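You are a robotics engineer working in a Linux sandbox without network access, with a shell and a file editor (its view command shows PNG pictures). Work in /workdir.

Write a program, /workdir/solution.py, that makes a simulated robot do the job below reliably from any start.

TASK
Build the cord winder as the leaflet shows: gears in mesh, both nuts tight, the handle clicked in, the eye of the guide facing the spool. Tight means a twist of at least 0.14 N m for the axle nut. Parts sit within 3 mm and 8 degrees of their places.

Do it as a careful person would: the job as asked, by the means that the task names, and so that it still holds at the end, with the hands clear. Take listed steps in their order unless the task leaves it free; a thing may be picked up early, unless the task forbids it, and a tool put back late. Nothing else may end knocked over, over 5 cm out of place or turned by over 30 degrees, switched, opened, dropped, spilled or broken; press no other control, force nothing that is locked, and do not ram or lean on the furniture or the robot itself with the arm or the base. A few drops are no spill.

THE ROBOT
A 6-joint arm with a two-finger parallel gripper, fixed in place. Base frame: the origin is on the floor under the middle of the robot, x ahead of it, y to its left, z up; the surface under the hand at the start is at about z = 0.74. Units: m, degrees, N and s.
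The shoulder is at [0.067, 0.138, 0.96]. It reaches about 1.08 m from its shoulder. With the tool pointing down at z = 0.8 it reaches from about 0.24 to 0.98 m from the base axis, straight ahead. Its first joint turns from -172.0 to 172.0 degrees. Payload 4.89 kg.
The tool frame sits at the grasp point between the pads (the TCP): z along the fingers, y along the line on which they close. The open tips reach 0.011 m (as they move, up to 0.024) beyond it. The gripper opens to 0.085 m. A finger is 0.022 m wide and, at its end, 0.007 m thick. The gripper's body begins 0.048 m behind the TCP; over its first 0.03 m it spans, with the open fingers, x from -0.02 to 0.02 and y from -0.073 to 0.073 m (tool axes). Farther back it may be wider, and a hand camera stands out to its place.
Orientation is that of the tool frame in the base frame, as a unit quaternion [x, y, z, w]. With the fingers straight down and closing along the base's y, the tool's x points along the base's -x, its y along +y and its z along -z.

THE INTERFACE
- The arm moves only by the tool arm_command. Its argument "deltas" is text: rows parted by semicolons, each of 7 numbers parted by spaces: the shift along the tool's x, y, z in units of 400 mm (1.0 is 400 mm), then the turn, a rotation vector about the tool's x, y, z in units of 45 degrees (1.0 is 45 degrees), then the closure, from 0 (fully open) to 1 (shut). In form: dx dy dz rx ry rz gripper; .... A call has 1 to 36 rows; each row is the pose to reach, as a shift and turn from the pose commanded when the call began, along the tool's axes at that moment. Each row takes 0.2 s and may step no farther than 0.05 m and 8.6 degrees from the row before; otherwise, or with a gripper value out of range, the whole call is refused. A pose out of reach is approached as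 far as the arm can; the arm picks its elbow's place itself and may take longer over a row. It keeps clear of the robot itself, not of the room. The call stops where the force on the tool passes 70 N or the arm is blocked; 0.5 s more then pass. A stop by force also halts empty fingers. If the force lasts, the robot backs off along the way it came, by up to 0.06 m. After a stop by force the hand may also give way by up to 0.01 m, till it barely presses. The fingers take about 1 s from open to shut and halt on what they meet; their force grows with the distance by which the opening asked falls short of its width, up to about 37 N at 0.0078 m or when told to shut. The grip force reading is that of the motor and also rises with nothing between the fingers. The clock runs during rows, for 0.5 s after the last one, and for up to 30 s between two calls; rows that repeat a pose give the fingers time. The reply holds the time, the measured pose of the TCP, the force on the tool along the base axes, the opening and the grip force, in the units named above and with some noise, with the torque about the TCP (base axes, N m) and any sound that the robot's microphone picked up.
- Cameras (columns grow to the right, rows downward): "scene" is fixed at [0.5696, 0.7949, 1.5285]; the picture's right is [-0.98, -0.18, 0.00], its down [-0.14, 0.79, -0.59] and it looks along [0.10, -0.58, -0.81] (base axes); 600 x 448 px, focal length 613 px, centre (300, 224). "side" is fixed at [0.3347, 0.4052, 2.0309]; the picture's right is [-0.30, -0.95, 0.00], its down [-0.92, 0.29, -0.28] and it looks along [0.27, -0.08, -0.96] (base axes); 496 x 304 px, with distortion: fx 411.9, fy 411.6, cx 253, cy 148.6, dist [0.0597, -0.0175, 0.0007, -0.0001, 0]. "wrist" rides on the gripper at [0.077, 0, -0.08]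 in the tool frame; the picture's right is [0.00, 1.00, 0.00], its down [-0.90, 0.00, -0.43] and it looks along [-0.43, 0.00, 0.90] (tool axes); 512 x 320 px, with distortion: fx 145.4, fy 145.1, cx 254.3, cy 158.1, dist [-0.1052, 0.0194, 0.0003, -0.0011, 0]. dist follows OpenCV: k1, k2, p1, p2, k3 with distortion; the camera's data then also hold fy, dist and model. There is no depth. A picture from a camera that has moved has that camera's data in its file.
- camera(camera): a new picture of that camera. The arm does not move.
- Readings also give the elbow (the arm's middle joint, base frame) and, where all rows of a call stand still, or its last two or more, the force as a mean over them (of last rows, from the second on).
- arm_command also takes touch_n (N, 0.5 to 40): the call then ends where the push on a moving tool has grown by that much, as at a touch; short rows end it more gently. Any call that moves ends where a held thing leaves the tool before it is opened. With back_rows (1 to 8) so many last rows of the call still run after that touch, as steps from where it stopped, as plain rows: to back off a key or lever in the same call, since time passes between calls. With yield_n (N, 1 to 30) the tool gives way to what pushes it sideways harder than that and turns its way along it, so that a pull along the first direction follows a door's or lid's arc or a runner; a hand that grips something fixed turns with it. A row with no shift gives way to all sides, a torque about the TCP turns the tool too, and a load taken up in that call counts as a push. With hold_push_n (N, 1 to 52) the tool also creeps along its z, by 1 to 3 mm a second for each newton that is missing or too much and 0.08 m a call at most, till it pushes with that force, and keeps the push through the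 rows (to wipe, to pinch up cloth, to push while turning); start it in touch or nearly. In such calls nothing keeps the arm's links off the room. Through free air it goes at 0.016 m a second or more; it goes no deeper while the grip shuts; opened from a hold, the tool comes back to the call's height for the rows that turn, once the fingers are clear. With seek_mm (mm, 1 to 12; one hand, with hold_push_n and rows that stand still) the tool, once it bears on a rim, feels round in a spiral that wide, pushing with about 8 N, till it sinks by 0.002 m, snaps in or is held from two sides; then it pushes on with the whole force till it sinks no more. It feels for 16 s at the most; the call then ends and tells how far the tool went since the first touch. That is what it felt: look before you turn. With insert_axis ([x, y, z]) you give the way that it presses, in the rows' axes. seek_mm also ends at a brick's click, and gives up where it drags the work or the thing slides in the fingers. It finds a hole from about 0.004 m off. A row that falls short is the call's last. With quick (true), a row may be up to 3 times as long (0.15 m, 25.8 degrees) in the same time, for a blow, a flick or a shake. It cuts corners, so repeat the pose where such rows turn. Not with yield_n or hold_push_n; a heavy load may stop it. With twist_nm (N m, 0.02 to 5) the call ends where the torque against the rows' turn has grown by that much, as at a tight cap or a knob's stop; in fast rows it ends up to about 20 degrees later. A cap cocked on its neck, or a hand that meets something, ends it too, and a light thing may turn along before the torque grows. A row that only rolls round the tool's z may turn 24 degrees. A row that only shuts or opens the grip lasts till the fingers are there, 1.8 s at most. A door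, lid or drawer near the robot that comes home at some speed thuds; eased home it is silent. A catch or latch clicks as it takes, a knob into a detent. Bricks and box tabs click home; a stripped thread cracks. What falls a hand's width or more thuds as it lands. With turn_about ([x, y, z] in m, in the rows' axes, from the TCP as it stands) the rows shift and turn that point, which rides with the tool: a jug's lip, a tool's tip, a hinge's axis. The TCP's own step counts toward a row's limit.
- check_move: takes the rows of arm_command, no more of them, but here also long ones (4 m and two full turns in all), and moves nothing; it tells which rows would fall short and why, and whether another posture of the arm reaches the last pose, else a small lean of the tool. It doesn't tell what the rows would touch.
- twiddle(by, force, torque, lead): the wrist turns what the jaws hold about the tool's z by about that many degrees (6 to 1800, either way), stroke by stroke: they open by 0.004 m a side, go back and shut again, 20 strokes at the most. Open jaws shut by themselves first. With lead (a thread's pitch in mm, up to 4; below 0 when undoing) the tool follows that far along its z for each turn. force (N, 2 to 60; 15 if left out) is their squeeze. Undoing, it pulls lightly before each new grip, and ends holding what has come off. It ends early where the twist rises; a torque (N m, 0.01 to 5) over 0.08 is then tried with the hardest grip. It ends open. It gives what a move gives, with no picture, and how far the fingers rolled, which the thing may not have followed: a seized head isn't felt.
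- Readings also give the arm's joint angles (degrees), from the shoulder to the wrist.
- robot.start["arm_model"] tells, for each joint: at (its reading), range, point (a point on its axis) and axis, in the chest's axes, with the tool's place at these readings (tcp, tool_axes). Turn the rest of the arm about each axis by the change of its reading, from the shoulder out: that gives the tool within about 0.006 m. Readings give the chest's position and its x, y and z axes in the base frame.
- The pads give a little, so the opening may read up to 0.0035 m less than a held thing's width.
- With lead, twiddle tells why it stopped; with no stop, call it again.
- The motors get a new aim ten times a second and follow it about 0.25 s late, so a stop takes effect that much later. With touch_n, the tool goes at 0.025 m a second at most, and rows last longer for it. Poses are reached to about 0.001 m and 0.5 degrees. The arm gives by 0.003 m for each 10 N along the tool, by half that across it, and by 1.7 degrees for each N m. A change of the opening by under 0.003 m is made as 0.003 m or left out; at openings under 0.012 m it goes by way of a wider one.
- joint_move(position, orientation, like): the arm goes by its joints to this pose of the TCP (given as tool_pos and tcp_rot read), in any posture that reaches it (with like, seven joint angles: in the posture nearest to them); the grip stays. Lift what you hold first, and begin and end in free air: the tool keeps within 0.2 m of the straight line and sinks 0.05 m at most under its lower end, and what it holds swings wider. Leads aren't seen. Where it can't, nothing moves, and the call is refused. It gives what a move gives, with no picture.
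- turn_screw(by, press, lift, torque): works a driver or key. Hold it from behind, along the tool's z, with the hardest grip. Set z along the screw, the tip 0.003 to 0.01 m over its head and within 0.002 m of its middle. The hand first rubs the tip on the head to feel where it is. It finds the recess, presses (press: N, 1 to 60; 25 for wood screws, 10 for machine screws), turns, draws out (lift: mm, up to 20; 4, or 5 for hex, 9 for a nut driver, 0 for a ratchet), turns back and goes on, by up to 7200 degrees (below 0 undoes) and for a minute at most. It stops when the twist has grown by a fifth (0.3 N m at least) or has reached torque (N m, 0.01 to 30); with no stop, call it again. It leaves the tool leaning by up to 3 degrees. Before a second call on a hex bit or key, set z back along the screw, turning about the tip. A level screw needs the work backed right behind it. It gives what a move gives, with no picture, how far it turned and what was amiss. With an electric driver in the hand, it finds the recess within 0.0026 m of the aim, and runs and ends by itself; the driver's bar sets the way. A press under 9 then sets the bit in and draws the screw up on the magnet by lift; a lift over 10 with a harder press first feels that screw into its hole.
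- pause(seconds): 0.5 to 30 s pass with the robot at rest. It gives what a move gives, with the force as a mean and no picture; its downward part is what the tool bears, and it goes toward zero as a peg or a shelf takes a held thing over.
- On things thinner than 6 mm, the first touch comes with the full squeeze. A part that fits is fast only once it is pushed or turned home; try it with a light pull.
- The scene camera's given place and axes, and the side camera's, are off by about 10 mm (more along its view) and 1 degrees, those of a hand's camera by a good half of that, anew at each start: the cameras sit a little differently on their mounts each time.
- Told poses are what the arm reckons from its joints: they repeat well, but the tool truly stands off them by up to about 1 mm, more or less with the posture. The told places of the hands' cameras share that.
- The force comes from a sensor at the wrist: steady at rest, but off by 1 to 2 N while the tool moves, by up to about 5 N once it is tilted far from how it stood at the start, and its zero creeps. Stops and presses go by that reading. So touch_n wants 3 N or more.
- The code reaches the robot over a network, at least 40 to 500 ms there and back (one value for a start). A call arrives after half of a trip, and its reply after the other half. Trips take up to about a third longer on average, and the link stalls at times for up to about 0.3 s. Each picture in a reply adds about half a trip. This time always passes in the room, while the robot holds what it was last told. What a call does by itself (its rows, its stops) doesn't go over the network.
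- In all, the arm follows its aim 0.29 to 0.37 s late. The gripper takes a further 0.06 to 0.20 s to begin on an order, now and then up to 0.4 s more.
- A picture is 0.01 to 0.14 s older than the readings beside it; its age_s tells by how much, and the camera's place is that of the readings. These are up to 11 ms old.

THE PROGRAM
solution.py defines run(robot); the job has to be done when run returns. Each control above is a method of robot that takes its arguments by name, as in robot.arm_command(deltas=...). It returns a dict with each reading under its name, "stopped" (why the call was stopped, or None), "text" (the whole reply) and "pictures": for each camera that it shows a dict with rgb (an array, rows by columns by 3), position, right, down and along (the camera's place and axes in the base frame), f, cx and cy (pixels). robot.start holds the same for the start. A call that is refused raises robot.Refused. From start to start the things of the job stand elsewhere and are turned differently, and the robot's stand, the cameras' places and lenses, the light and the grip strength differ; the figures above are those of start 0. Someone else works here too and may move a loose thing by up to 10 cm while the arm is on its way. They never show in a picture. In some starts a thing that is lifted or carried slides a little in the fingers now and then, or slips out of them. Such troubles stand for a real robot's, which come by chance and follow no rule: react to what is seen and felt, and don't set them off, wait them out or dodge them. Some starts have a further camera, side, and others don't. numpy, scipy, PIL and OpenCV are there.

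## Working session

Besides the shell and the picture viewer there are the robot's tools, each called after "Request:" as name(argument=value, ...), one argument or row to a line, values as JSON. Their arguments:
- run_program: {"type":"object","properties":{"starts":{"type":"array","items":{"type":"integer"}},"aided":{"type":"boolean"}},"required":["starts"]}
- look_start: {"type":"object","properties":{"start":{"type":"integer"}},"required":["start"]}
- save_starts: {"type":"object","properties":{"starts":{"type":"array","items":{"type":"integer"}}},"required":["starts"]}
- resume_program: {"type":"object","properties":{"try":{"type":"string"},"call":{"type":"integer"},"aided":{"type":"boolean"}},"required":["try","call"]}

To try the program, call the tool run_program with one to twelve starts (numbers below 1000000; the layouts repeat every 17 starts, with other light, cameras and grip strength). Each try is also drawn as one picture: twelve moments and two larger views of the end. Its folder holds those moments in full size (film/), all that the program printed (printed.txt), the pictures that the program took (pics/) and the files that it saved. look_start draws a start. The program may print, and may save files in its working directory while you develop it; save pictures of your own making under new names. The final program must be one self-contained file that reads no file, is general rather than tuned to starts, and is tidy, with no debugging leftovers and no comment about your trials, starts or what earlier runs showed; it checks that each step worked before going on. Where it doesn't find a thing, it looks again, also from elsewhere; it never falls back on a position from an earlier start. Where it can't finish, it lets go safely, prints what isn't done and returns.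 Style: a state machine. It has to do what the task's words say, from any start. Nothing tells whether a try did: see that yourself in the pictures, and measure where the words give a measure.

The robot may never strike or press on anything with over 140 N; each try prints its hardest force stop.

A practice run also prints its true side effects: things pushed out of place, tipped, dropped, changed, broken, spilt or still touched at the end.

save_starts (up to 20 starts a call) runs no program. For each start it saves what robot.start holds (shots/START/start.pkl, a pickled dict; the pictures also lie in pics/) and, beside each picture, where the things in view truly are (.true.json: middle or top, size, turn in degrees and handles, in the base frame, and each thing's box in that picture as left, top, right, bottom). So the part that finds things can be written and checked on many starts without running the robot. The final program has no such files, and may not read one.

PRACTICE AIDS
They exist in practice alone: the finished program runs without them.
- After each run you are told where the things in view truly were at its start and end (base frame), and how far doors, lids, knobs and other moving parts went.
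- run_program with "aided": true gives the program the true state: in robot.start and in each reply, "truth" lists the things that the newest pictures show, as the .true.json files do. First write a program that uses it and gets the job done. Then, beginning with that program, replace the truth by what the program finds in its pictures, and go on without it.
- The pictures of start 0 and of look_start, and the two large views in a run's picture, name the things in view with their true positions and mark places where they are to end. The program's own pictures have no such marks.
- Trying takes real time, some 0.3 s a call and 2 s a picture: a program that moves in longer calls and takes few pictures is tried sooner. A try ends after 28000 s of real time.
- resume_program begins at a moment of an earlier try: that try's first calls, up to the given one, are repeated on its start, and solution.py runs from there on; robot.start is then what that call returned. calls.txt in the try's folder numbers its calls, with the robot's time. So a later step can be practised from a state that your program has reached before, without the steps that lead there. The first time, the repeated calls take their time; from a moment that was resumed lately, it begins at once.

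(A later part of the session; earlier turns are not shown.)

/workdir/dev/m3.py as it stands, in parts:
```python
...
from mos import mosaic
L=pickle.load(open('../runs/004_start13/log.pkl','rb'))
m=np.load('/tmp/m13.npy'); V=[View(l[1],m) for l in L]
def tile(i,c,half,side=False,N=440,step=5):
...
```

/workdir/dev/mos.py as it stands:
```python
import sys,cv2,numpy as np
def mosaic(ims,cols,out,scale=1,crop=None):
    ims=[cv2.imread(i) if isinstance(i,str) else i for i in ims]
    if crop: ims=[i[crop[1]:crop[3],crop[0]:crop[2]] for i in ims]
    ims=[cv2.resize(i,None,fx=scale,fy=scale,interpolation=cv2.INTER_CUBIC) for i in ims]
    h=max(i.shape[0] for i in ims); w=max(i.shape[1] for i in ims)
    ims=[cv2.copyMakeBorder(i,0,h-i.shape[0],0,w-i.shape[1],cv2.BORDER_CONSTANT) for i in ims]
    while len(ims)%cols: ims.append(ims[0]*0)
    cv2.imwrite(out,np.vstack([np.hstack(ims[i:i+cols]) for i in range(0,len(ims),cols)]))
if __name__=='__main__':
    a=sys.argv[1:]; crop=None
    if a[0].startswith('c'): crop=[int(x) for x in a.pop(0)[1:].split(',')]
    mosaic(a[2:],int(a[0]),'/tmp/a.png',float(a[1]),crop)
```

View /tmp/a.png

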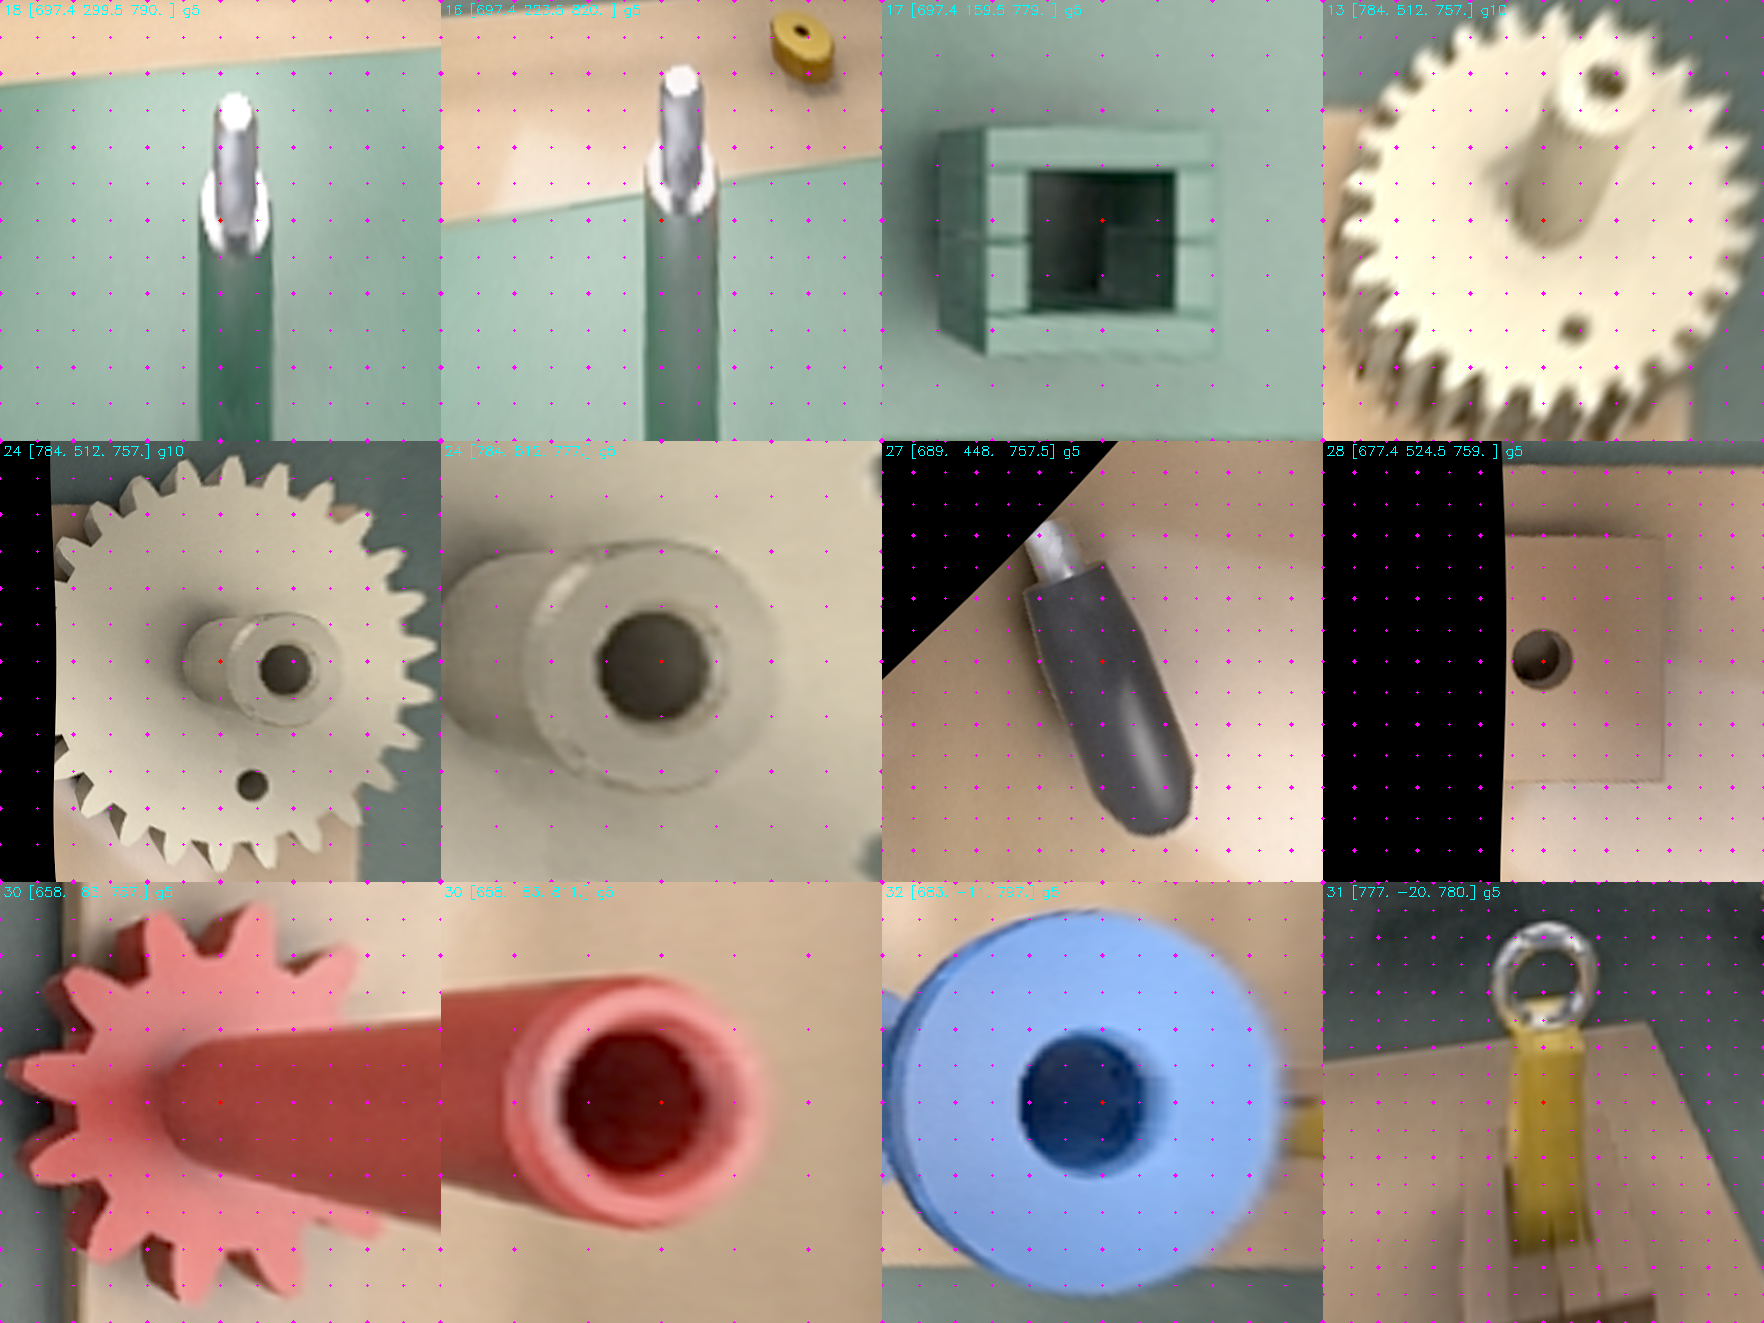

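```bash
cd /workdir && cat > src/a_head.py <<'EOF'
"""Builds the cord winder of the leaflet.

A state machine takes each part through the same states: locate it, pick it up, set it upright if
it lies on its side, mount it, and verify the result. Everything is measured with the wrist camera,
whose mount is calibrated on the winder base, by fitting models of the parts to edges in its pictures.
Lengths are in metres and angles in degrees; shapes are drawn in millimetres.
"""
import cv2
import numpy as np
from scipy.spatial import cKDTree
from scipy.spatial.transform import Rotation

MM = 0.001
X, Y, Z = np.eye(3)
DOWN = np.diag([-1.0, 1.0, -1.0])


# ---------------------------------------------------------------- geometry

def unit(v):
    return v / (np.linalg.norm(v, axis=-1, keepdims=True) + 1e-12)


def rotation(vector):
    return cv2.Rodrigues(np.array(vector, float))[0]


def turn(axis, degrees):
    return rotation(unit(np.asarray(axis, float)) * np.radians(degrees))


def angle_between(a, b):
    return np.degrees(np.arccos(np.clip(unit(a) @ unit(b), -1, 1)))


def swing(a, b):
    """The shortest rotation that takes direction a to direction b."""
    axis = np.cross(a, b)
    if np.linalg.norm(axis) < 1e-9:
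        axis = np.cross(a, X if abs(a[0]) < 0.9 else Y)
    return turn(axis, angle_between(a, b))


def heading(v):
    return np.degrees(np.arctan2(v[1], v[0]))


def wrap(degrees, period=360.0):
    return (degrees + period / 2) % period - period / 2


class Pose:
    """A rigid placement: position p and axes R."""

    def __init__(self, p=(0, 0, 0), R=np.eye(3)):
        self.p, self.R = np.array(p, float), np.array(R, float)

    def __matmul__(self, other):
        return Pose(self.p + self.R @ other.p, self.R @ other.R)

    def __call__(self, points):
        return np.asarray(points) @ self.R.T + self.p

    def local(self, points):
        return (np.asarray(points) - self.p) @ self.R

    def inverse(self):
        return Pose(-self.p @ self.R, self.R.T)

    def shifted(self, by):
        return Pose(self.p + by, self.R)

    def turned(self, R, about=None):
        about = self.p if about is None else about
        return Pose(about + R @ (self.p - about), R @ self.R)

    def toward(self, other, share):
        vector = Rotation.from_matrix(other.R @ self.R.T).as_rotvec()
        return Pose(self.p + share * (other.p - self.p), rotation(share * vector) @ self.R)

    def gap(self, other):
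        """Distance and angle to another pose."""
        cosine = (np.trace(self.R.T @ other.R) - 1) / 2
        return np.linalg.norm(other.p - self.p), np.degrees(np.arccos(np.clip(cosine, -1, 1)))

    @property
    def axis(self):
        return self.R[:, 2]

    @property
    def tilt(self):
        return angle_between(self.axis, Z)


EOF
cat > src/b_solids.py <<'EOF'
# ---------------------------------------------------------------- shapes

class Section:
    """A flat region given by an outline and its holes, with a fast inside test."""

    def __init__(self, outlines):
        corners = np.vstack(outlines)
        self.cell = np.ptp(corners, axis=0).max() / 800
        self.origin = corners.min(0) - 2 * self.cell
        self.limit = (np.ptp(corners, axis=0) / self.cell).astype(int) + 4
        self.grid = np.zeros(self.limit[::-1] + 1, np.uint8)
        cv2.fillPoly(self.grid, [self.cells(o) for o in outlines], 1)

    def cells(self, points):
        return np.clip((points - self.origin) / self.cell + 0.5, 0, self.limit).astype(np.int32)

    def contains(self, points):
        cells = self.cells(points)
        return self.grid[cells[..., 1], cells[..., 0]] > 0


def along(a, b, step):
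    """Evenly spaced points on a segment, and its direction at each."""
    count = max(1, round(np.linalg.norm(b - a) / step))
    share = (np.arange(count) + 0.5) / count
    return a + share[:, None] * (b - a), np.tile(unit(b - a), (count, 1))


def around(radius, height, step):
    """Evenly spaced points on a circle about z, and its direction at each."""
    a = np.linspace(0, 2 * np.pi, max(12, round(2 * np.pi * radius / step)), endpoint=False)
    return (np.column_stack([radius * np.cos(a), radius * np.sin(a), np.full(len(a), height)]),
            np.column_stack([-np.sin(a), np.cos(a), np.zeros(len(a))]))


def joined(curves):
    return tuple(np.vstack(column) for column in zip(*curves))


def sides(outline):
    return zip(outline, np.roll(outline, -1, axis=0))


class Lathe:
    """A turned solid: a (radius, height) outline, counter-clockwise, swept round z."""

    def __init__(self, outline, at=(0, 0, 0), axes=np.eye(3), step=1.5):
        self.outline, self.step = np.array(outline, float) * MM, step * MM
        self.frame = Pose(np.array(at) * MM, axes)
        self.section = Section([self.outline])
        self.rims = joined([around(r, z, self.step) for r, z in self.outline if r > 0])

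    def contains(self, points):
        q = self.frame.local(points)
        return self.section.contains(np.stack([np.hypot(q[..., 0], q[..., 1]), q[..., 2]], -1))

    def edges(self, eye):
        eye = self.frame.local(eye)
        curves = [self.rims]
        for (r0, z0), (r1, z1) in sides(self.outline):
            if z1 - z0 < self.step:
                continue
            cosine = (r0 + (r1 - r0) / (z1 - z0) * (eye[2] - z0)) / (np.hypot(eye[0], eye[1]) + 1e-9)
            for sign in (-1, 1) if abs(cosine) < 1 else ():
                a = np.arctan2(eye[1], eye[0]) + sign * np.arccos(cosine)
                out = np.array([np.cos(a), np.sin(a), 0])
                curves.append(along(r0 * out + z0 * Z, r1 * out + z1 * Z, self.step))
        points, tangents = joined(curves)
        return self.frame(points), tangents @ self.frame.R.T

    def skin(self, step):
        rings = np.vstack([self.outline] + [along(a, b, step)[0] for a, b in sides(self.outline)])
        return self.frame(np.vstack([around(r, z, step)[0] for r, z in rings]))


class Prism:
    """An outline with holes, drawn out along z."""

    def __init__(self, outlines, bottom, top, at=(0, 0), step=1.5):
        self.outlines = [(np.array(o, float) + at) * MM for o in outlines]
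        self.bottom, self.top = bottom * MM, top * MM
        self.section = Section(self.outlines)
        curves = [along(np.r_[a, z], np.r_[b, z], step * MM)
                  for o in self.outlines for a, b in sides(o) for z in (self.bottom, self.top)]
        if len(self.outlines[0]) == 4:
            curves += [along(np.r_[a, self.bottom], np.r_[a, self.top], step * MM) for a in self.outlines[0]]
        self.curves = joined(curves)

    def contains(self, points):
        height = points[..., 2]
        return (height > self.bottom) & (height < self.top) & self.section.contains(points[..., :2])

    def edges(self, eye):
        return self.curves

    def skin(self, step):
        low, high = self.outlines[0].min(0), self.outlines[0].max(0)
        face = np.mgrid[low[0]:high[0]:step, low[1]:high[1]:step].reshape(2, -1).T
        face = face[self.section.contains(face)]
        wall = np.vstack([along(a, b, step)[0] for o in self.outlines for a, b in sides(o)])
        levels = np.linspace(self.bottom, self.top, int((self.top - self.bottom) / step) + 2)
        layers = [(face, self.bottom), (face, self.top)] + [(wall, z) for z in levels]
        return np.vstack([np.column_stack([xy, np.full(len(xy), z)]) for xy, z in layers])


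class Shape:
    """A union of solids."""

    RAY_STEPS = np.r_[0.8, 1.5, np.arange(2.5, 70, 2.5)] * MM

    def __init__(self, *solids):
        self.solids = solids

    def contains(self, points):
        return np.any([solid.contains(points) for solid in self.solids], axis=0)

    def hides(self, points, eye):
        rays = points[:, None] + unit(eye - points)[:, None] * self.RAY_STEPS[:, None]
        return self.contains(rays).any(1)

    def edges(self, eye):
        """Points and directions of the edges that can be seen from the eye."""
        points, tangents = joined([solid.edges(eye) for solid in self.solids])
        aside = unit(np.cross(tangents, eye - points)) * 0.3 * MM
        seen = ~(self.hides(points + aside, eye) & self.hides(points - aside, eye))
        return points[seen], tangents[seen]

    def skin(self, step):
        return np.vstack([solid.skin(step) for solid in self.solids])


def rectangle(length, width):
    return [(sx * length / 2, sy * width / 2) for sx, sy in ((-1, -1), (1, -1), (1, 1), (-1, 1))]


def circle(radius, x=0.0):
    return [(x + radius * np.cos(a), radius * np.sin(a)) for a in np.radians(np.arange(0, 360, 15))]


def cogs(count, flank):
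    """A gear's outline with a tooth along x; flank lists (radius, half width) from root to tip."""
    tooth = [(r, -w, 0) for r, w in flank] + [(r, w, 0) for r, w in flank[::-1]]
    return np.vstack([tooth @ turn(Z, 360 * k / count).T for k in range(count)])[:, :2]


EOF
cat > src/d_view.py <<'EOF'
# ---------------------------------------------------------------- pictures

class View:
    """A picture with its camera's model; mount corrects the camera's told place."""

    def __init__(self, picture, mount=Pose()):
        self.rgb = np.asarray(picture["rgb"], np.uint8)
        self.smooth = cv2.GaussianBlur(self.rgb.astype(np.float32), (0, 0), 0.7)
        axes = np.column_stack([picture["right"], picture["down"], picture["along"]])
        self.told = Pose(picture["position"], Rotation.from_matrix(axes).as_matrix())
        self.pose = self.told @ mount
        self.focal = np.array([picture["f"], picture.get("fy", picture["f"])])
        self.centre = np.array([picture["cx"], picture["cy"]]) - 0.5
        self.dist = np.array(picture.get("dist", np.zeros(5)), float)
        self.size = np.array(self.rgb.shape[1::-1])
        self.blocked = np.zeros(self.rgb.shape[:2], np.uint8)

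    def project(self, points):
        q = self.pose.local(points)
        depth = np.maximum(q[..., 2], 0.3 * np.hypot(q[..., 0], q[..., 1]) + 1e-6)
        x, y = q[..., 0] / depth, q[..., 1] / depth
        r = x * x + y * y
        k1, k2, p1, p2, k3 = self.dist
        gain = 1 + r * (k1 + r * (k2 + r * k3))
        return np.stack([x * gain + 2 * p1 * x * y + p2 * (r + 2 * x * x),
                         y * gain + 2 * p2 * x * y + p1 * (r + 2 * y * y)], -1) * self.focal + self.centre

    def rays(self, pixels):
        flat = ((np.asarray(pixels, float) - self.centre) / self.focal).reshape(-1, 1, 2)
        flat = cv2.undistortPointsIter(flat, np.eye(3), self.dist, None, None, (3, 30, 1e-8))[:, 0]
        rays = unit(np.column_stack([flat, np.ones(len(flat))]) @ self.pose.R.T)
        return rays.reshape(np.shape(pixels)[:-1] + (3,))

    def on_level(self, pixels, height):
        """Where the pixels' rays meet the level plane at this height."""
        rays = self.rays(pixels)
        return self.pose.p + rays * (height - self.pose.p[2]) / np.minimum(rays[..., 2:], -0.05)

    def shows(self, pixels):
        inside = np.all((pixels > 2) & (pixels < self.size - 3), axis=-1)
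        return inside & (self.read(self.blocked, pixels) == 0)

    def read(self, image, pixels):
        cells = np.clip(pixels + 0.5, 0, self.size - 1).astype(int)
        return image[cells[..., 1], cells[..., 0]]

    def find_edges(self, points, tangents, reach):
        """For each model point, the distance in pixels across its edge to an edge of the picture,
        that edge's contrast (0 where there is none), and the change of the point's pixel with its place."""
        pixels = self.project(points)
        slopes = np.stack([self.project(points + 1e-5 * axis) - pixels for axis in (X, Y, Z)], -1) / 1e-5
        ahead = unit(np.einsum("nij,nj->ni", slopes, tangents))
        across = ahead[:, ::-1] * [1, -1]
        steps = np.arange(-reach - 1, reach + 1.01, 0.5)
        spots = (pixels[:, None] + steps[:, None] * across[:, None]).astype(np.float32)
        profile = cv2.remap(self.smooth, spots, None, cv2.INTER_CUBIC, borderMode=cv2.BORDER_REPLICATE)
        change = np.linalg.norm(profile[:, 2:] - profile[:, :-2], axis=2)
        before, here, after = change[:, :-2], change[:, 1:-1], change[:, 2:]
        steps = steps[2:-2]
        merit = np.sqrt(here) * ((here >= before) & (here > after)) * np.exp(-(steps / reach) ** 2)
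        best = np.arange(len(points)), merit.argmax(1)
        before, here, after = before[best], here[best], after[best]
        offsets = steps[best[1]] + 0.25 * (before - after) / np.minimum(before - 2 * here + after, -1e-6)
        found = merit[best] > 0
        return np.where(found, offsets, reach), here * found, np.einsum("ni,nij->nj", across, slopes)


EOF
cat > dev/lib.py <<'EOF'
import glob,sys,pickle,os
sys.path.insert(0,'/workdir/dev')
from mos import mosaic
for _f in sorted(glob.glob('/workdir/src/*.py')):
    exec(compile(open(_f).read(),_f,'exec'))
np.set_printoptions(precision=2,suppress=True,linewidth=200)
def draw(v,P,sc=3,col=(255,0,255),im=None):
    im=cv2.resize(v.rgb[:,:,::-1],None,fx=sc,fy=sc,interpolation=cv2.INTER_CUBIC) if im is None else im
    for u in (v.project(P)+.5)*sc-.5:
        if abs(u).max()<1e4: cv2.circle(im,tuple(np.round(u*16).astype(int)),8,col,-1,cv2.LINE_AA,4)
    return im
def tile(v,shape,pose,N=300,pad=8):
    P=pose(shape.edges(pose.local(v.pose.p))[0]); u=v.project(P); c=(u.min(0)+u.max(0))/2; h=np.ptp(u,axis=0).max()/2+pad; s=N/2/h
    A=np.array([[s,0,N/2-s*c[0]],[0,s,N/2-s*c[1]]]); im=cv2.warpAffine(v.rgb[:,:,::-1],A,(N,N),flags=cv2.INTER_CUBIC)
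    for q in u*s+A[:,2]: cv2.circle(im,tuple(np.round(q*16).astype(int)),6,(255,0,255),-1,cv2.LINE_AA,4)
    return im
EOF
cat > dev/m4.py <<'EOF'
from lib import *
L=pickle.load(open('../runs/004_start13/log.pkl','rb'))
m=np.load('/tmp/m13.npy'); V=[View(l[1],Pose(m[:3],rotation(m[3:]))) for l in L]
blocked=cv2.dilate((np.std([v.rgb.mean(2) for v in V],0)<22).astype(np.uint8),np.ones((5,5))); blocked[:170]=0
for v in V: v.blocked=blocked
T=[]
def fitdims(name,make,d0,p,R,free,show,maxd=0.16,reaches=(5,4,3,2,2,1.5,1.5)):
    d=np.array(list(d0.values()),float); d00=d.copy(); pose=Pose(p,R)
    for reach in reaches:
        S=make(*d); Sd=[make(*(d+0.02*e)) for e in np.eye(len(d))]; J=[];r=[];W=[]
        for v in V[3:]:
            if np.linalg.norm(v.pose.p-pose.p)>maxd: continue
            eye=pose.local(v.pose.p); P,Tn=S.edges(eye); k=v.shows(v.project(pose(P))); P,Tn=P[k],Tn[k]
            if len(P)<10: continue
            o,c,g=v.find_edges(pose(P),Tn@pose.R.T,reach)
            cols=[]
            for s in Sd:
                Q=np.vstack([x.edges(eye)[0] for x in s.solids]); dd,i=cKDTree(Q).query(P); dv=Q[i]-P; dv-=Tn*(dv*Tn).sum(1)[:,None]; dv[dd>1e-4]=0
                cols.append(((dv@pose.R.T)*g).sum(1)/0.02)
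            J.append(np.column_stack([g*MM,np.cross(P@pose.R.T,g)/57.3]+cols)); r.append(o); W.append(np.clip(c/25,0,1)**2/(1+(o/(reach/5))**2))
        J=np.vstack(J);r=np.concatenate(r);W=np.concatenate(W)
        lam=np.r_[[1e-2 if f else 1e9 for f in free],np.full(len(d),.3)]
        x=np.linalg.solve(J.T@(J*W[:,None])+np.diag(lam),J.T@(W*r)+lam*np.r_[np.zeros(6),d00-d])
        pose=Pose(pose.p+x[:3]*MM,rotation(x[3:6]/57.3)@pose.R); d+=x[6:]
    print(name,pose.p*1e3,'axis',pose.axis,'yaw %.1f'%heading(pose.R[:,0]),{k:round(float(x),2) for k,x in zip(d0,d)})
    for i in show: T.append(tile(V[i],make(*d),pose,310))
    return pose
if __name__=='__main__':
  F=[1,1,1,0,0,1]
  B=fitdims('base',lambda a,b,h:Shape(Prism([rectangle(a,b)],-h,0,step=4)),dict(a=229.5,b=89,h=14),[.6974,.2495,.7635],turn(Z,-90),F,[4],.25)
  for nm,x,h in(('short',-52,29),('long',24,63)):
    p=fitdims(nm,lambda r,h,rs,hs,rt:Shape(Lathe([(0,0),(r,0),(r,h-.5),(r-.5,h),(rs,h),(rs,hs-1),(rt,hs),(0,hs)])),dict(r=5,h=h,rs=3,hs=h+13.5,rt=2),B([x*MM,0,0]),B.R,[1,1,0,0,0,0],[18 if x<0 else 16],.2,(3,2,2,1.5,1.5));print(B.local(p.p)*1e3)
  p=fitdims('socket',lambda a,b,h:Shape(Prism([rectangle(a,a),rectangle(b,b)],0,h)),dict(a=21,b=13,h=16),B([.092,0,0]),B.R,[1,1,0,0,0,0],[19],.2);print(B.local(p.p)*1e3)
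  p=fitdims('board',lambda a,b:Shape(Prism([rectangle(a,b)],-9,0,step=6)),dict(a=620,b=190),B([0,.04,-.014]),B.R,[1,1,1,0,0,0],[],.3);print(B.local(p.p)*1e3)
  p=fitdims('block',lambda a,b,h:Shape(Prism([rectangle(a,a),circle(b)],0,h)),dict(a=39,b=4.5,h=10),B([-.275,-.02,-.014]),B.R,[1,1,0,0,0,0],[28],.28);print(B.local(p.p)*1e3)
  p=fitdims('gblock',lambda a,b,h:Shape(Prism([rectangle(a,a),rectangle(b,b)],0,h),Prism([rectangle(12,12)],0,45)),dict(a=30,b=14,h=14),B([.27,.08,-.014]),B.R,[1,1,0,0,0,0],[21],.2);print(B.local(p.p)*1e3)
  fitdims('large',lambda r0,w0,w1,r2,w2,t,hx,hr,rh,H,rb:Shape(Prism([cogs(26,[(r0,w0),(51.5,w1),(r2,w2)]),circle(hr,-hx),circle(6)],0,t),Lathe([(rb,t),(rh,t),(rh,H-1),(rh-1,H),(rb+1,H),(rb,H-1)])),dict(r0=46,w0=3.8,w1=2.6,r2=55,w2=1.2,t=10,hx=33,hr=4,rh=11.5,H=28,rb=5.2),[.783,.5115,.7495],turn(Z,102),F,[24,25,28])
  fitdims('small',lambda r0,w0,w1,r2,w2,t,rh,H,rb:Shape(Prism([cogs(12,[(r0,w0),(23.5,w1),(r2,w2)]),circle(6)],0,t),Lathe([(rb,t),(rh,t),(rh,H-1),(rh-1,H),(rb+1,H),(rb,H-1)])),dict(r0=18.5,w0=3.6,w1=2.6,r2=27,w2=1.2,t=10,rh=8.5,H=62,rb=5.2),[.657,.083,.7495],turn(Z,95),F,[30,14],.22)
  fitdims('spool',lambda r,t,rc,H,rb,c:Shape(Lathe([(rb,0),(r,0),(r,t),(rc,t),(rc,H-t),(r,H-t),(r,H),(rb+c,H),(rb,H-c)])),dict(r=27,t=3,rc=15,H=48,rb=9,c=1.5),[.682,-.011,.7495],np.eye(3),[1,1,1,0,0,0],[32],.25)
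  fitdims('nut',lambda r,H,rb:Shape(Lathe([(rb,0),(r-.7,0),(r,.7),(r,H-.7),(r-.7,H),(rb,H)])),dict(r=13,H=12,rb=3.2),[.789,.15,.7495],np.eye(3),[1,1,1,0,0,0],[33,19],.2)
  fitdims('handle',lambda rp,hp,r1,r2,h2,r3,h3,r4,H:Shape(Lathe([(0,0),(rp-1,0),(rp,1),(rp,hp),(r1,hp),(r2,h2),(r3,h3),(r4,H),(0,H)])),dict(rp=3.8,hp=9,r1=7,r2=8.5,h2=20,r3=8.5,h3=42,r4=5,H=49),[.680,.470,.758],swing(Z,[.41,-.91,0]),[1,1,1,1,1,1],[27,26],.22)
  fitdims('guide',lambda a,h,ri,ro,zc:Shape(Prism([rectangle(a,a)],14,h),Lathe([(ri,0),((ri+ro)/2,-1.4),(ro,0),((ri+ro)/2,1.4)],(0,0,zc),turn(Y,90))),dict(a=12,h=45,ri=7,ro=10,zc=54),[.777,-.02,.7495],np.eye(3),[1,1,0,0,0,1],[20,22,31],.16)
  mosaic(T,6,'/tmp/a.png')
EOF
cd dev && time python3 m4.py
```

```text
base [697.12 249.45 763.98] axis [0. 0. 1.] yaw -90.0 {'a': 229.59, 'b': 88.45, 'h': 12.69}
short [697.27 301.01 763.98] axis [0. 0. 1.] yaw -90.0 {'r': 4.49, 'h': 28.54, 'rs': 2.3, 'hs': 42.04, 'rt': 1.67}
[-51.56   0.12  -0.  ]
long [697.1  225.29 763.98] axis [0. 0. 1.] yaw -90.0 {'r': 5.15, 'h': 62.85, 'rs': 2.69, 'hs': 76.15, 'rt': 2.26}
[24.17 -0.   -0.  ]
socket [696.62 157.67 763.98] axis [0. 0. 1.] yaw -90.0 {'a': 20.64, 'b': 13.15, 'h': 16.59}
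[91.78 -0.43  0.  ]
board [736.62 249.38 748.52] axis [-0. -0.  1.] yaw -90.0 {'a': 618.95, 'b': 189.13}
[  0.04  39.5  -15.46]
block [677.13 524.62 749.98] axis [0. 0. 1.] yaw -90.0 {'a': 39.82, 'b': 4.8, 'h': 7.89}
[-275.16  -20.17  -14.  ]
gblock [776.55 -20.23 749.98] axis [0. 0. 1.] yaw -90.0 {'a': 29.87, 'b': 14.53, 'h': 12.81}
[269.63  79.61 -14.  ]
large [784.26 511.47 748.55] axis [-0. -0.  1.] yaw 101.9 {'r0': 47.59, 'w0': 3.48, 'w1': 2.84, 'r2': 55.34, 'w2': 1.33, 't': 9.95, 'hx': 33.18, 'hr': 4.05, 'rh': 11.99, 'H': 27.96, 'rb': 5.16}
small [657.4   82.88 750.04] axis [-0. -0.  1.] yaw 94.9 {'r0': 20.51, 'w0': 1.99, 'w1': 3.56, 'r2': 26.64, 'w2': 4.01, 't': 8.98, 'rh': 8.89, 'H': 60.77, 'rb': 5.17}
spool [682.27 -11.09 749.67] axis [ 0. -0.  1.] yaw -0.0 {'r': 26.95, 't': 2.38, 'rc': 13.86, 'H': 46.51, 'rb': 9.36, 'c': 0.4}
nut [788.68 149.46 748.27] axis [0. 0. 1.] yaw -0.0 {'r': 12.62, 'H': 12.31, 'rb': 2.99}
handle [680.06 470.18 757.18] axis [ 0.36 -0.93 -0.  ] yaw 20.9 {'rp': 3.97, 'hp': 9.01, 'r1': 6.92, 'r2': 8.18, 'h2': 20.85, 'r3': 8.42, 'h3': 43.21, 'r4': 5.89, 'H': 49.26}
guide [776.65 -20.31 749.5 ] axis [0. 0. 1.] yaw 0.8 {'a': 11.5, 'h': 44.7, 'ri': 7.2, 'ro': 9.48, 'zc': 53.99}
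real	0m6.924s
user	0m6.775s
sys	0m0.331s
```

View /tmp/a.png

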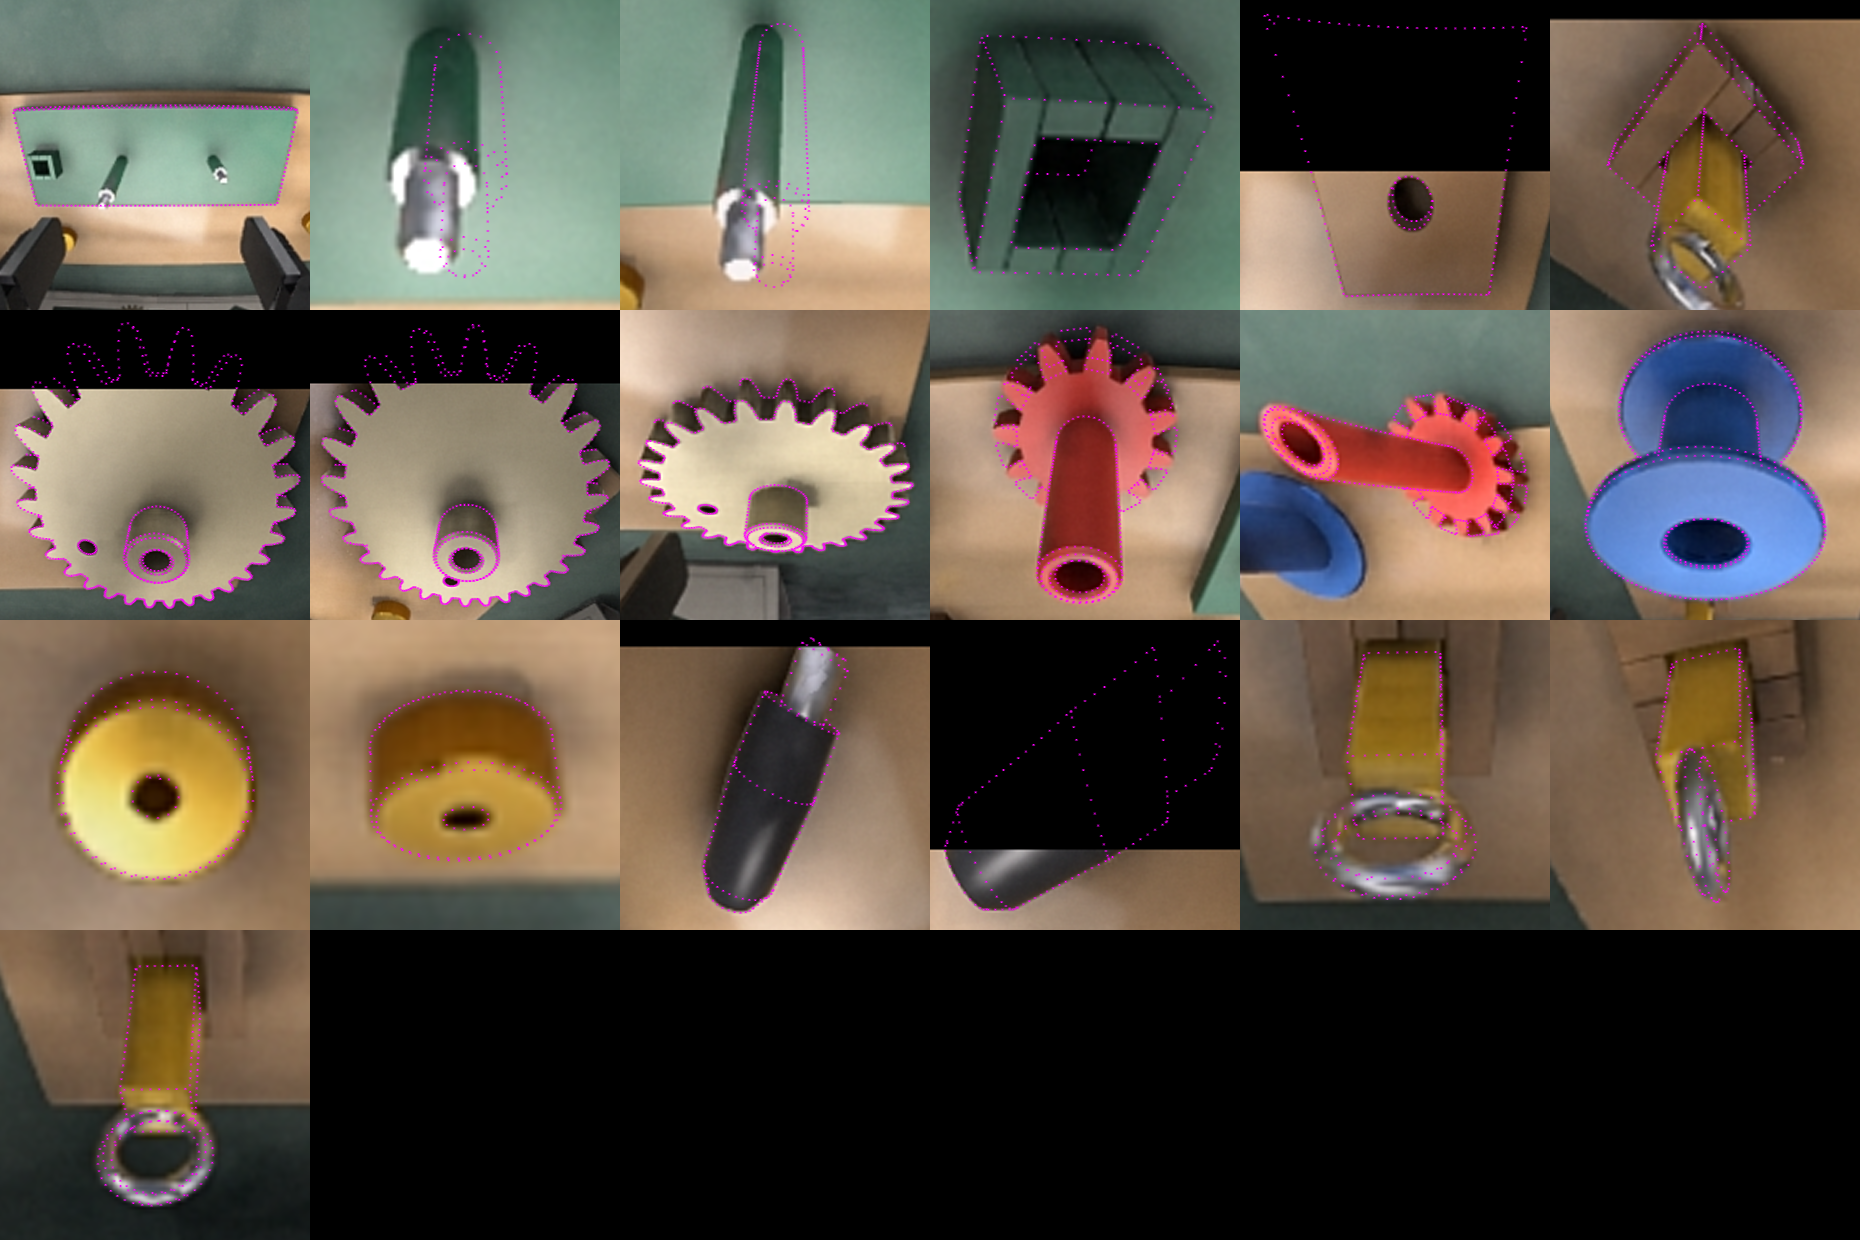

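```bash
cd /workdir/dev && sed -i "s/('short',-52,29),('long',24,63)/('short',-48,29),('long',28,63)/; s/\[.657,.083,.7495\],turn(Z,95)/[.657,.083,.7495],turn(Z,110)/; s/mosaic(T,6/mosaic([T[i] for i in (1,2,9,10)],4/" m4.py && python3 m4.py | grep -A1 -E "short|long|small"
```

```text
short [696.74 297.57 763.98] axis [0. 0. 1.] yaw -90.0 {'r': 4.9, 'h': 29.59, 'rs': 2.69, 'hs': 41.63, 'rt': 1.97}
[-48.12  -0.41   0.  ]
long [696.64 220.86 763.98] axis [0. 0. 1.] yaw -90.0 {'r': 4.94, 'h': 63.45, 'rs': 2.92, 'hs': 75.59, 'rt': 1.93}
[28.59 -0.46  0.  ]
--
small [657.41  82.86 748.98] axis [-0.  0.  1.] yaw 109.9 {'r0': 19.46, 'w0': 3.47, 'w1': 2.8, 'r2': 27.16, 'w2': 1.26, 't': 9.94, 'rh': 8.89, 'H': 61.82, 'rb': 5.17}
spool [682.27 -11.09 749.67] axis [ 0. -0.  1.] yaw -0.0 {'r': 26.95, 't': 2.38, 'rc': 13.86, 'H': 46.51, 'rb': 9.36, 'c': 0.4}
```

View /tmp/a.png

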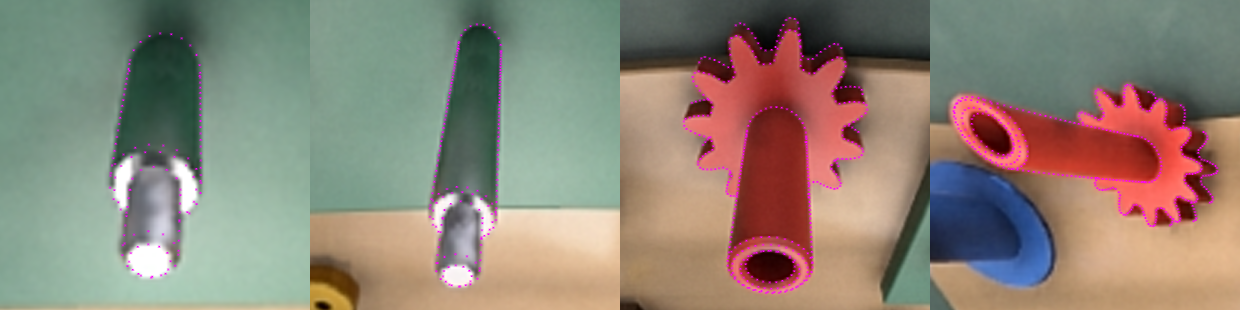

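```bash
cd /workdir && cat > dev/base1.py <<'EOF'
import pickle,time
np.set_printoptions(precision=1,suppress=True,linewidth=200)
class Arm:
    def __init__(s, robot):
        s.r=robot; s.last=robot.start; s.g=0.; s.log=[]; s.bias=np.array([0,.00045,0])
        if 'tool_pos' not in s.last: s.last=robot.pause(seconds=.5)
    @property
    def pose(s): return Pose(s.last['tool_pos']+s.bias,Rotation.from_quat(s.last['tcp_rot']).as_matrix())
    def rows(s, poses):
        out=[]; inv=s.pose.inverse()
        for p,g in poses:
            d=inv@p; v=Rotation.from_matrix(d.R).as_rotvec(degrees=True)/45
            out.append(' '.join('%.6f'%x for x in (*(d.p/.4),*v,g)))
        return '; '.join(out)
    def go(s,p=None,R=None,g=None,step=0.04,ang=8,hold=0,say=None,**kw):
        a=s.pose; b=Pose(a.p if p is None else p,a.R if R is None else R); s.g=g=s.g if g is None else g
        d,t=a.gap(b); n=max(1,int(np.ceil(max(d/step,t/ang))))
        poses=[(a.toward(b,i/n),g) for i in range(1,n+1)]; poses+=[poses[-1]]*hold
        while poses:
            ch,poses=poses[:36],poses[36:]
            s.last=s.r.arm_command(deltas=s.rows(ch),**kw)
            if s.last['stopped']: break
        if say or s.last['stopped']: s.say(say)
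        return s.last
    def say(s,n):
        r=s.last; skip=('time','tool_pos','tcp_rot','force:','torque:','gripper_w','finger_f','joint','elbow','chest')
        print(n,'t',r['time'],s.pose.p*1e3,'F',r['force'],'T',r['torque'],'w',r['gripper_width'],r['finger_force'],'|',r['stopped'],'|',[l for l in r['text'].split('\n') if not l.startswith(skip) and l!='stopped: %s'%r['stopped']])
    def exact(s,p,R,g=None):
        s.go(p,R,g,hold=1)
        for i in range(3):
            e=s.pose.gap(Pose(p,R))
            if e[0]<.00025: break
            s.go(p,R,hold=1)
        else: print('not exact',e)
    def over(s,p,R,g=None,h=.9):
        c=s.pose.p
        if c[2]<h-.005: s.go([c[0],c[1],h])
        s.go([p[0],p[1],h],R,g); s.exact(p,R)
    def shot(s,n,cam='wrist'):
        r=s.r.camera(camera=cam); s.log.append((n,r['pictures'][cam],dict(s.last),r.get('truth'))); pickle.dump(s.log,open('log.pkl','wb'))
        for t in r.get('truth',[]):
            if n in t['name']: print('   truth',t['name'],t['centre'],t['yaw'],t['tilt'],t['foot_top_z'])
def yaw(d): return turn(Z,d)@DOWN
EOF
cat src/a_head.py dev/base1.py > solution.py; cat >> solution.py <<'EOF'
def run(robot):
    a=Arm(robot)
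    S=np.array([.69674,.29757]); Lg=np.array([.69664,.22086])
    a.over([.78,.28,.79],DOWN)
    for g in (0,.25,.5,.75,1):
        a.go([.78,.28,.78],DOWN,g,hold=3); a.go([.78,.28,.755],step=.001,touch_n=4,say='touch %s'%g)
    a.go([.78,.28,.82]); a.shot('fingers')
    a.over([.78426,.51147,.81],yaw(0),.4); a.exact([.78426,.51147,.785],yaw(0)); a.shot('large'); a.go(g=1,say='grip'); a.shot('large')
    a.over([*S,.848],yaw(168.1-180)); a.shot('large')
    a.go([*S,.795],step=.002,touch_n=5,say='insert'); a.shot('large')
    a.go(g=.4,say='open'); a.shot('large')
    p=[.65741,.08286]
    a.over([*p,.85],yaw(0),.5); a.exact([*p,.81],yaw(0)); a.go(g=1,say='grip'); a.shot('small')
    a.over([*Lg,.907],yaw(-19.9+15),h=.92); a.shot('small')
    a.go([*Lg,.82],step=.003,touch_n=5,say='insert'); a.shot('small')
    a.go(g=.5,say='open'); a.shot('gear')
    p=[.68227,-.01109]
    a.over([*p,.83],yaw(0),0); a.exact([*p,.80],yaw(0)); a.go(g=1,say='grip'); a.shot('spool')
    a.over([*Lg,.897],yaw(0),h=.91); a.shot('spool')
    a.go([*Lg,.82],step=.003,touch_n=5,say='insert'); a.shot('spool')
    a.go(g=0,say='open'); a.shot('spool')
    p=[.78868,.14946]
    a.over([*p,.80],yaw(0),0.45); a.exact([*p,.774],yaw(0)); a.go(g=1,say='grip'); a.shot('nut')
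    a.over([*S,.836],yaw(0)); a.shot('nut')
    a.go([*S,.82],step=.001,touch_n=4,say='insert'); a.shot('nut')
    for i in range(3):
        t=time.time(); a.last=robot.twiddle(by=1800,lead=1.0,torque=0.2); a.say('twiddle %.0f'%(time.time()-t)); a.shot('nut')
        if a.last['stopped']: break
EOF
```

```text
(no output)
```

Request:
run_program(
  starts=[13],
  aided=true,
)

```text
start 13: the program ran to its end; ended at 328 s after 114 calls; force stops 0; side effects: none; picture: runs/005_start13/film.png
truly, at the start (base frame, m): large gear middle [0.784, 0.512, 0.763], turned 102.0 degrees; small gear middle [0.658, 0.083, 0.78], turned 95.0 degrees; cord spool middle [0.683, -0.011, 0.773], turned -161.0 degrees; cord guide middle [0.777, -0.02, 0.781], turned 0.0 degrees; axle nut middle [0.77, 0.419, 0.755], turned 8.0 degrees; axle nut middle [0.789, 0.15, 0.755], turned -180.0 degrees; crank handle middle [0.689, 0.448, 0.757], turned 153.0 degrees; folded yellow t-shirt middle [0.793, -0.217, 0.771], turned -89.0 degrees; folded yellow t-shirt middle [0.804, -0.224, 0.75], turned -91.0 degrees
truly, at the end (base frame, m): large gear middle [0.697, 0.298, 0.779], turned 91.0 degrees; small gear middle [0.697, 0.221, 0.796], turned 91.0 degrees; cord spool middle [0.697, 0.221, 0.799], turned -161.0 degrees; cord guide middle [0.777, -0.02, 0.781], turned 0.0 degrees; axle nut middle [0.77, 0.419, 0.755], turned 8.0 degrees; axle nut middle [0.697, 0.298, 0.8], turned -169.0 degrees; crank handle middle [0.687, 0.447, 0.758], turned -159.0 degrees; winder base middle [0.697, 0.25, 0.794], turned -90.0 degrees; winder board middle [0.737, 0.25, 0.751], turned -90.0 degrees; winder leaflet middle [0.99, 0.284, 0.873], turned -92.0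 degrees
| ["stopped in row 26: the force on the tool changed by as much as was asked; the commanded pose now lies on the row's line, as far along as the tool got"]
   truth cord spool [0.697, 0.221, 0.799] -161.0 0 [0.775, 0.823]
open t 134.0 [697.  220.4 826.3] F [0.3, 0.2, -0.2] T [-0.02, 0.05, 0.02] w 0.0852 0.0 | None | ['mean force: [0.44, 0.38, -0.05]']
   truth cord spool [0.697, 0.221, 0.799] -161.0 0 [0.775, 0.823]
not exact (np.float64(0.0006844705983458932), np.float64(0.42876035241625615))
not exact (np.float64(0.0007406078584514282), np.float64(0.11459152083185899))
grip t 150.3 [789.1 149.2 774.4] F [0.6, 0.2, -0.2] T [0.01, 0.09, 0.02] w 0.026 36.5 | None | ['mean force: [0.41, -0.06, -0.28]']
   truth axle nut [0.77, 0.419, 0.755] 8.0 0 [0.749, 0.761]
   truth axle nut [0.789, 0.15, 0.755] -180.0 0 [0.749, 0.761]
not exact (np.float64(0.00037947331922024563), np.float64(0.11459152083185899))
   truth axle nut [0.77, 0.419, 0.755] 8.0 0 [0.749, 0.761]
   truth axle nut [0.697, 0.298, 0.816] -180.0 0 [0.81, 0.822]
insert t 162.4 [696.7 297.5 825.2] F [0.1, 0.0, 0.0] T [0.02, 0.04, 0.03] w 0.026 37.2 | stopped in row 13: the force on the tool changed by as much as was asked; the commanded pose now lies on the row's line, as far along as the tool got | ["stopped in row 13: the force on the tool changed by as much as was asked; the commanded pose now lies on the row's line, as far along as the tool got"]
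   truth axle nut [0.77, 0.419, 0.755] 8.0 0 [0.749, 0.761]
   truth axle nut [0.697, 0.298, 0.806] -180.0 0 [0.8, 0.812]
twiddle 226 t 228.1 [696.5 297.7 823.7] F [0.4, 0.0, -0.1] T [0.0, 0.06, 0.0] w 0.0387 0.0 | None | ['mean force: [0.32, 0.19, -0.09]', 'fingers rolled: 1040.0', 'strokes: 7']
   truth axle nut [0.77, 0.419, 0.755] 8.0 0 [0.749, 0.761]
   truth axle nut [0.697, 0.298, 0.803] -139.0 0 [0.797, 0.809]
twiddle 219 t 291.9 [696.7 297.8 821.8] F [0.2, 0.3, -0.7] T [-0.05, 0.03, -0.01] w 0.0387 0.1 | None | ['mean force: [0.57, 0.26, -0.41]', 'fingers rolled: 900.0', 'strokes: 6']
   truth axle nut [0.77, 0.419, 0.755] 8.0 0 [0.749, 0.761]
   truth axle nut [0.697, 0.298, 0.8] 42.0 0 [0.794, 0.806]
twiddle 121 t 327.2 [697.5 297.4 821.9] F [-0.2, 0.2, -0.3] T [-0.01, -0.02, 0.0] w 0.0393 0.0 | the twist at the wrist rose to the torque asked for | ['mean force: [0.05, 0.13, -0.53]', 'fingers rolled: 208.0', 'strokes: 4']
   truth axle nut [0.77, 0.419, 0.755] 8.0 0 [0.749, 0.761]
   truth axle nut [0.697, 0.298, 0.8] -169.0 0 [0.794, 0.806]
```

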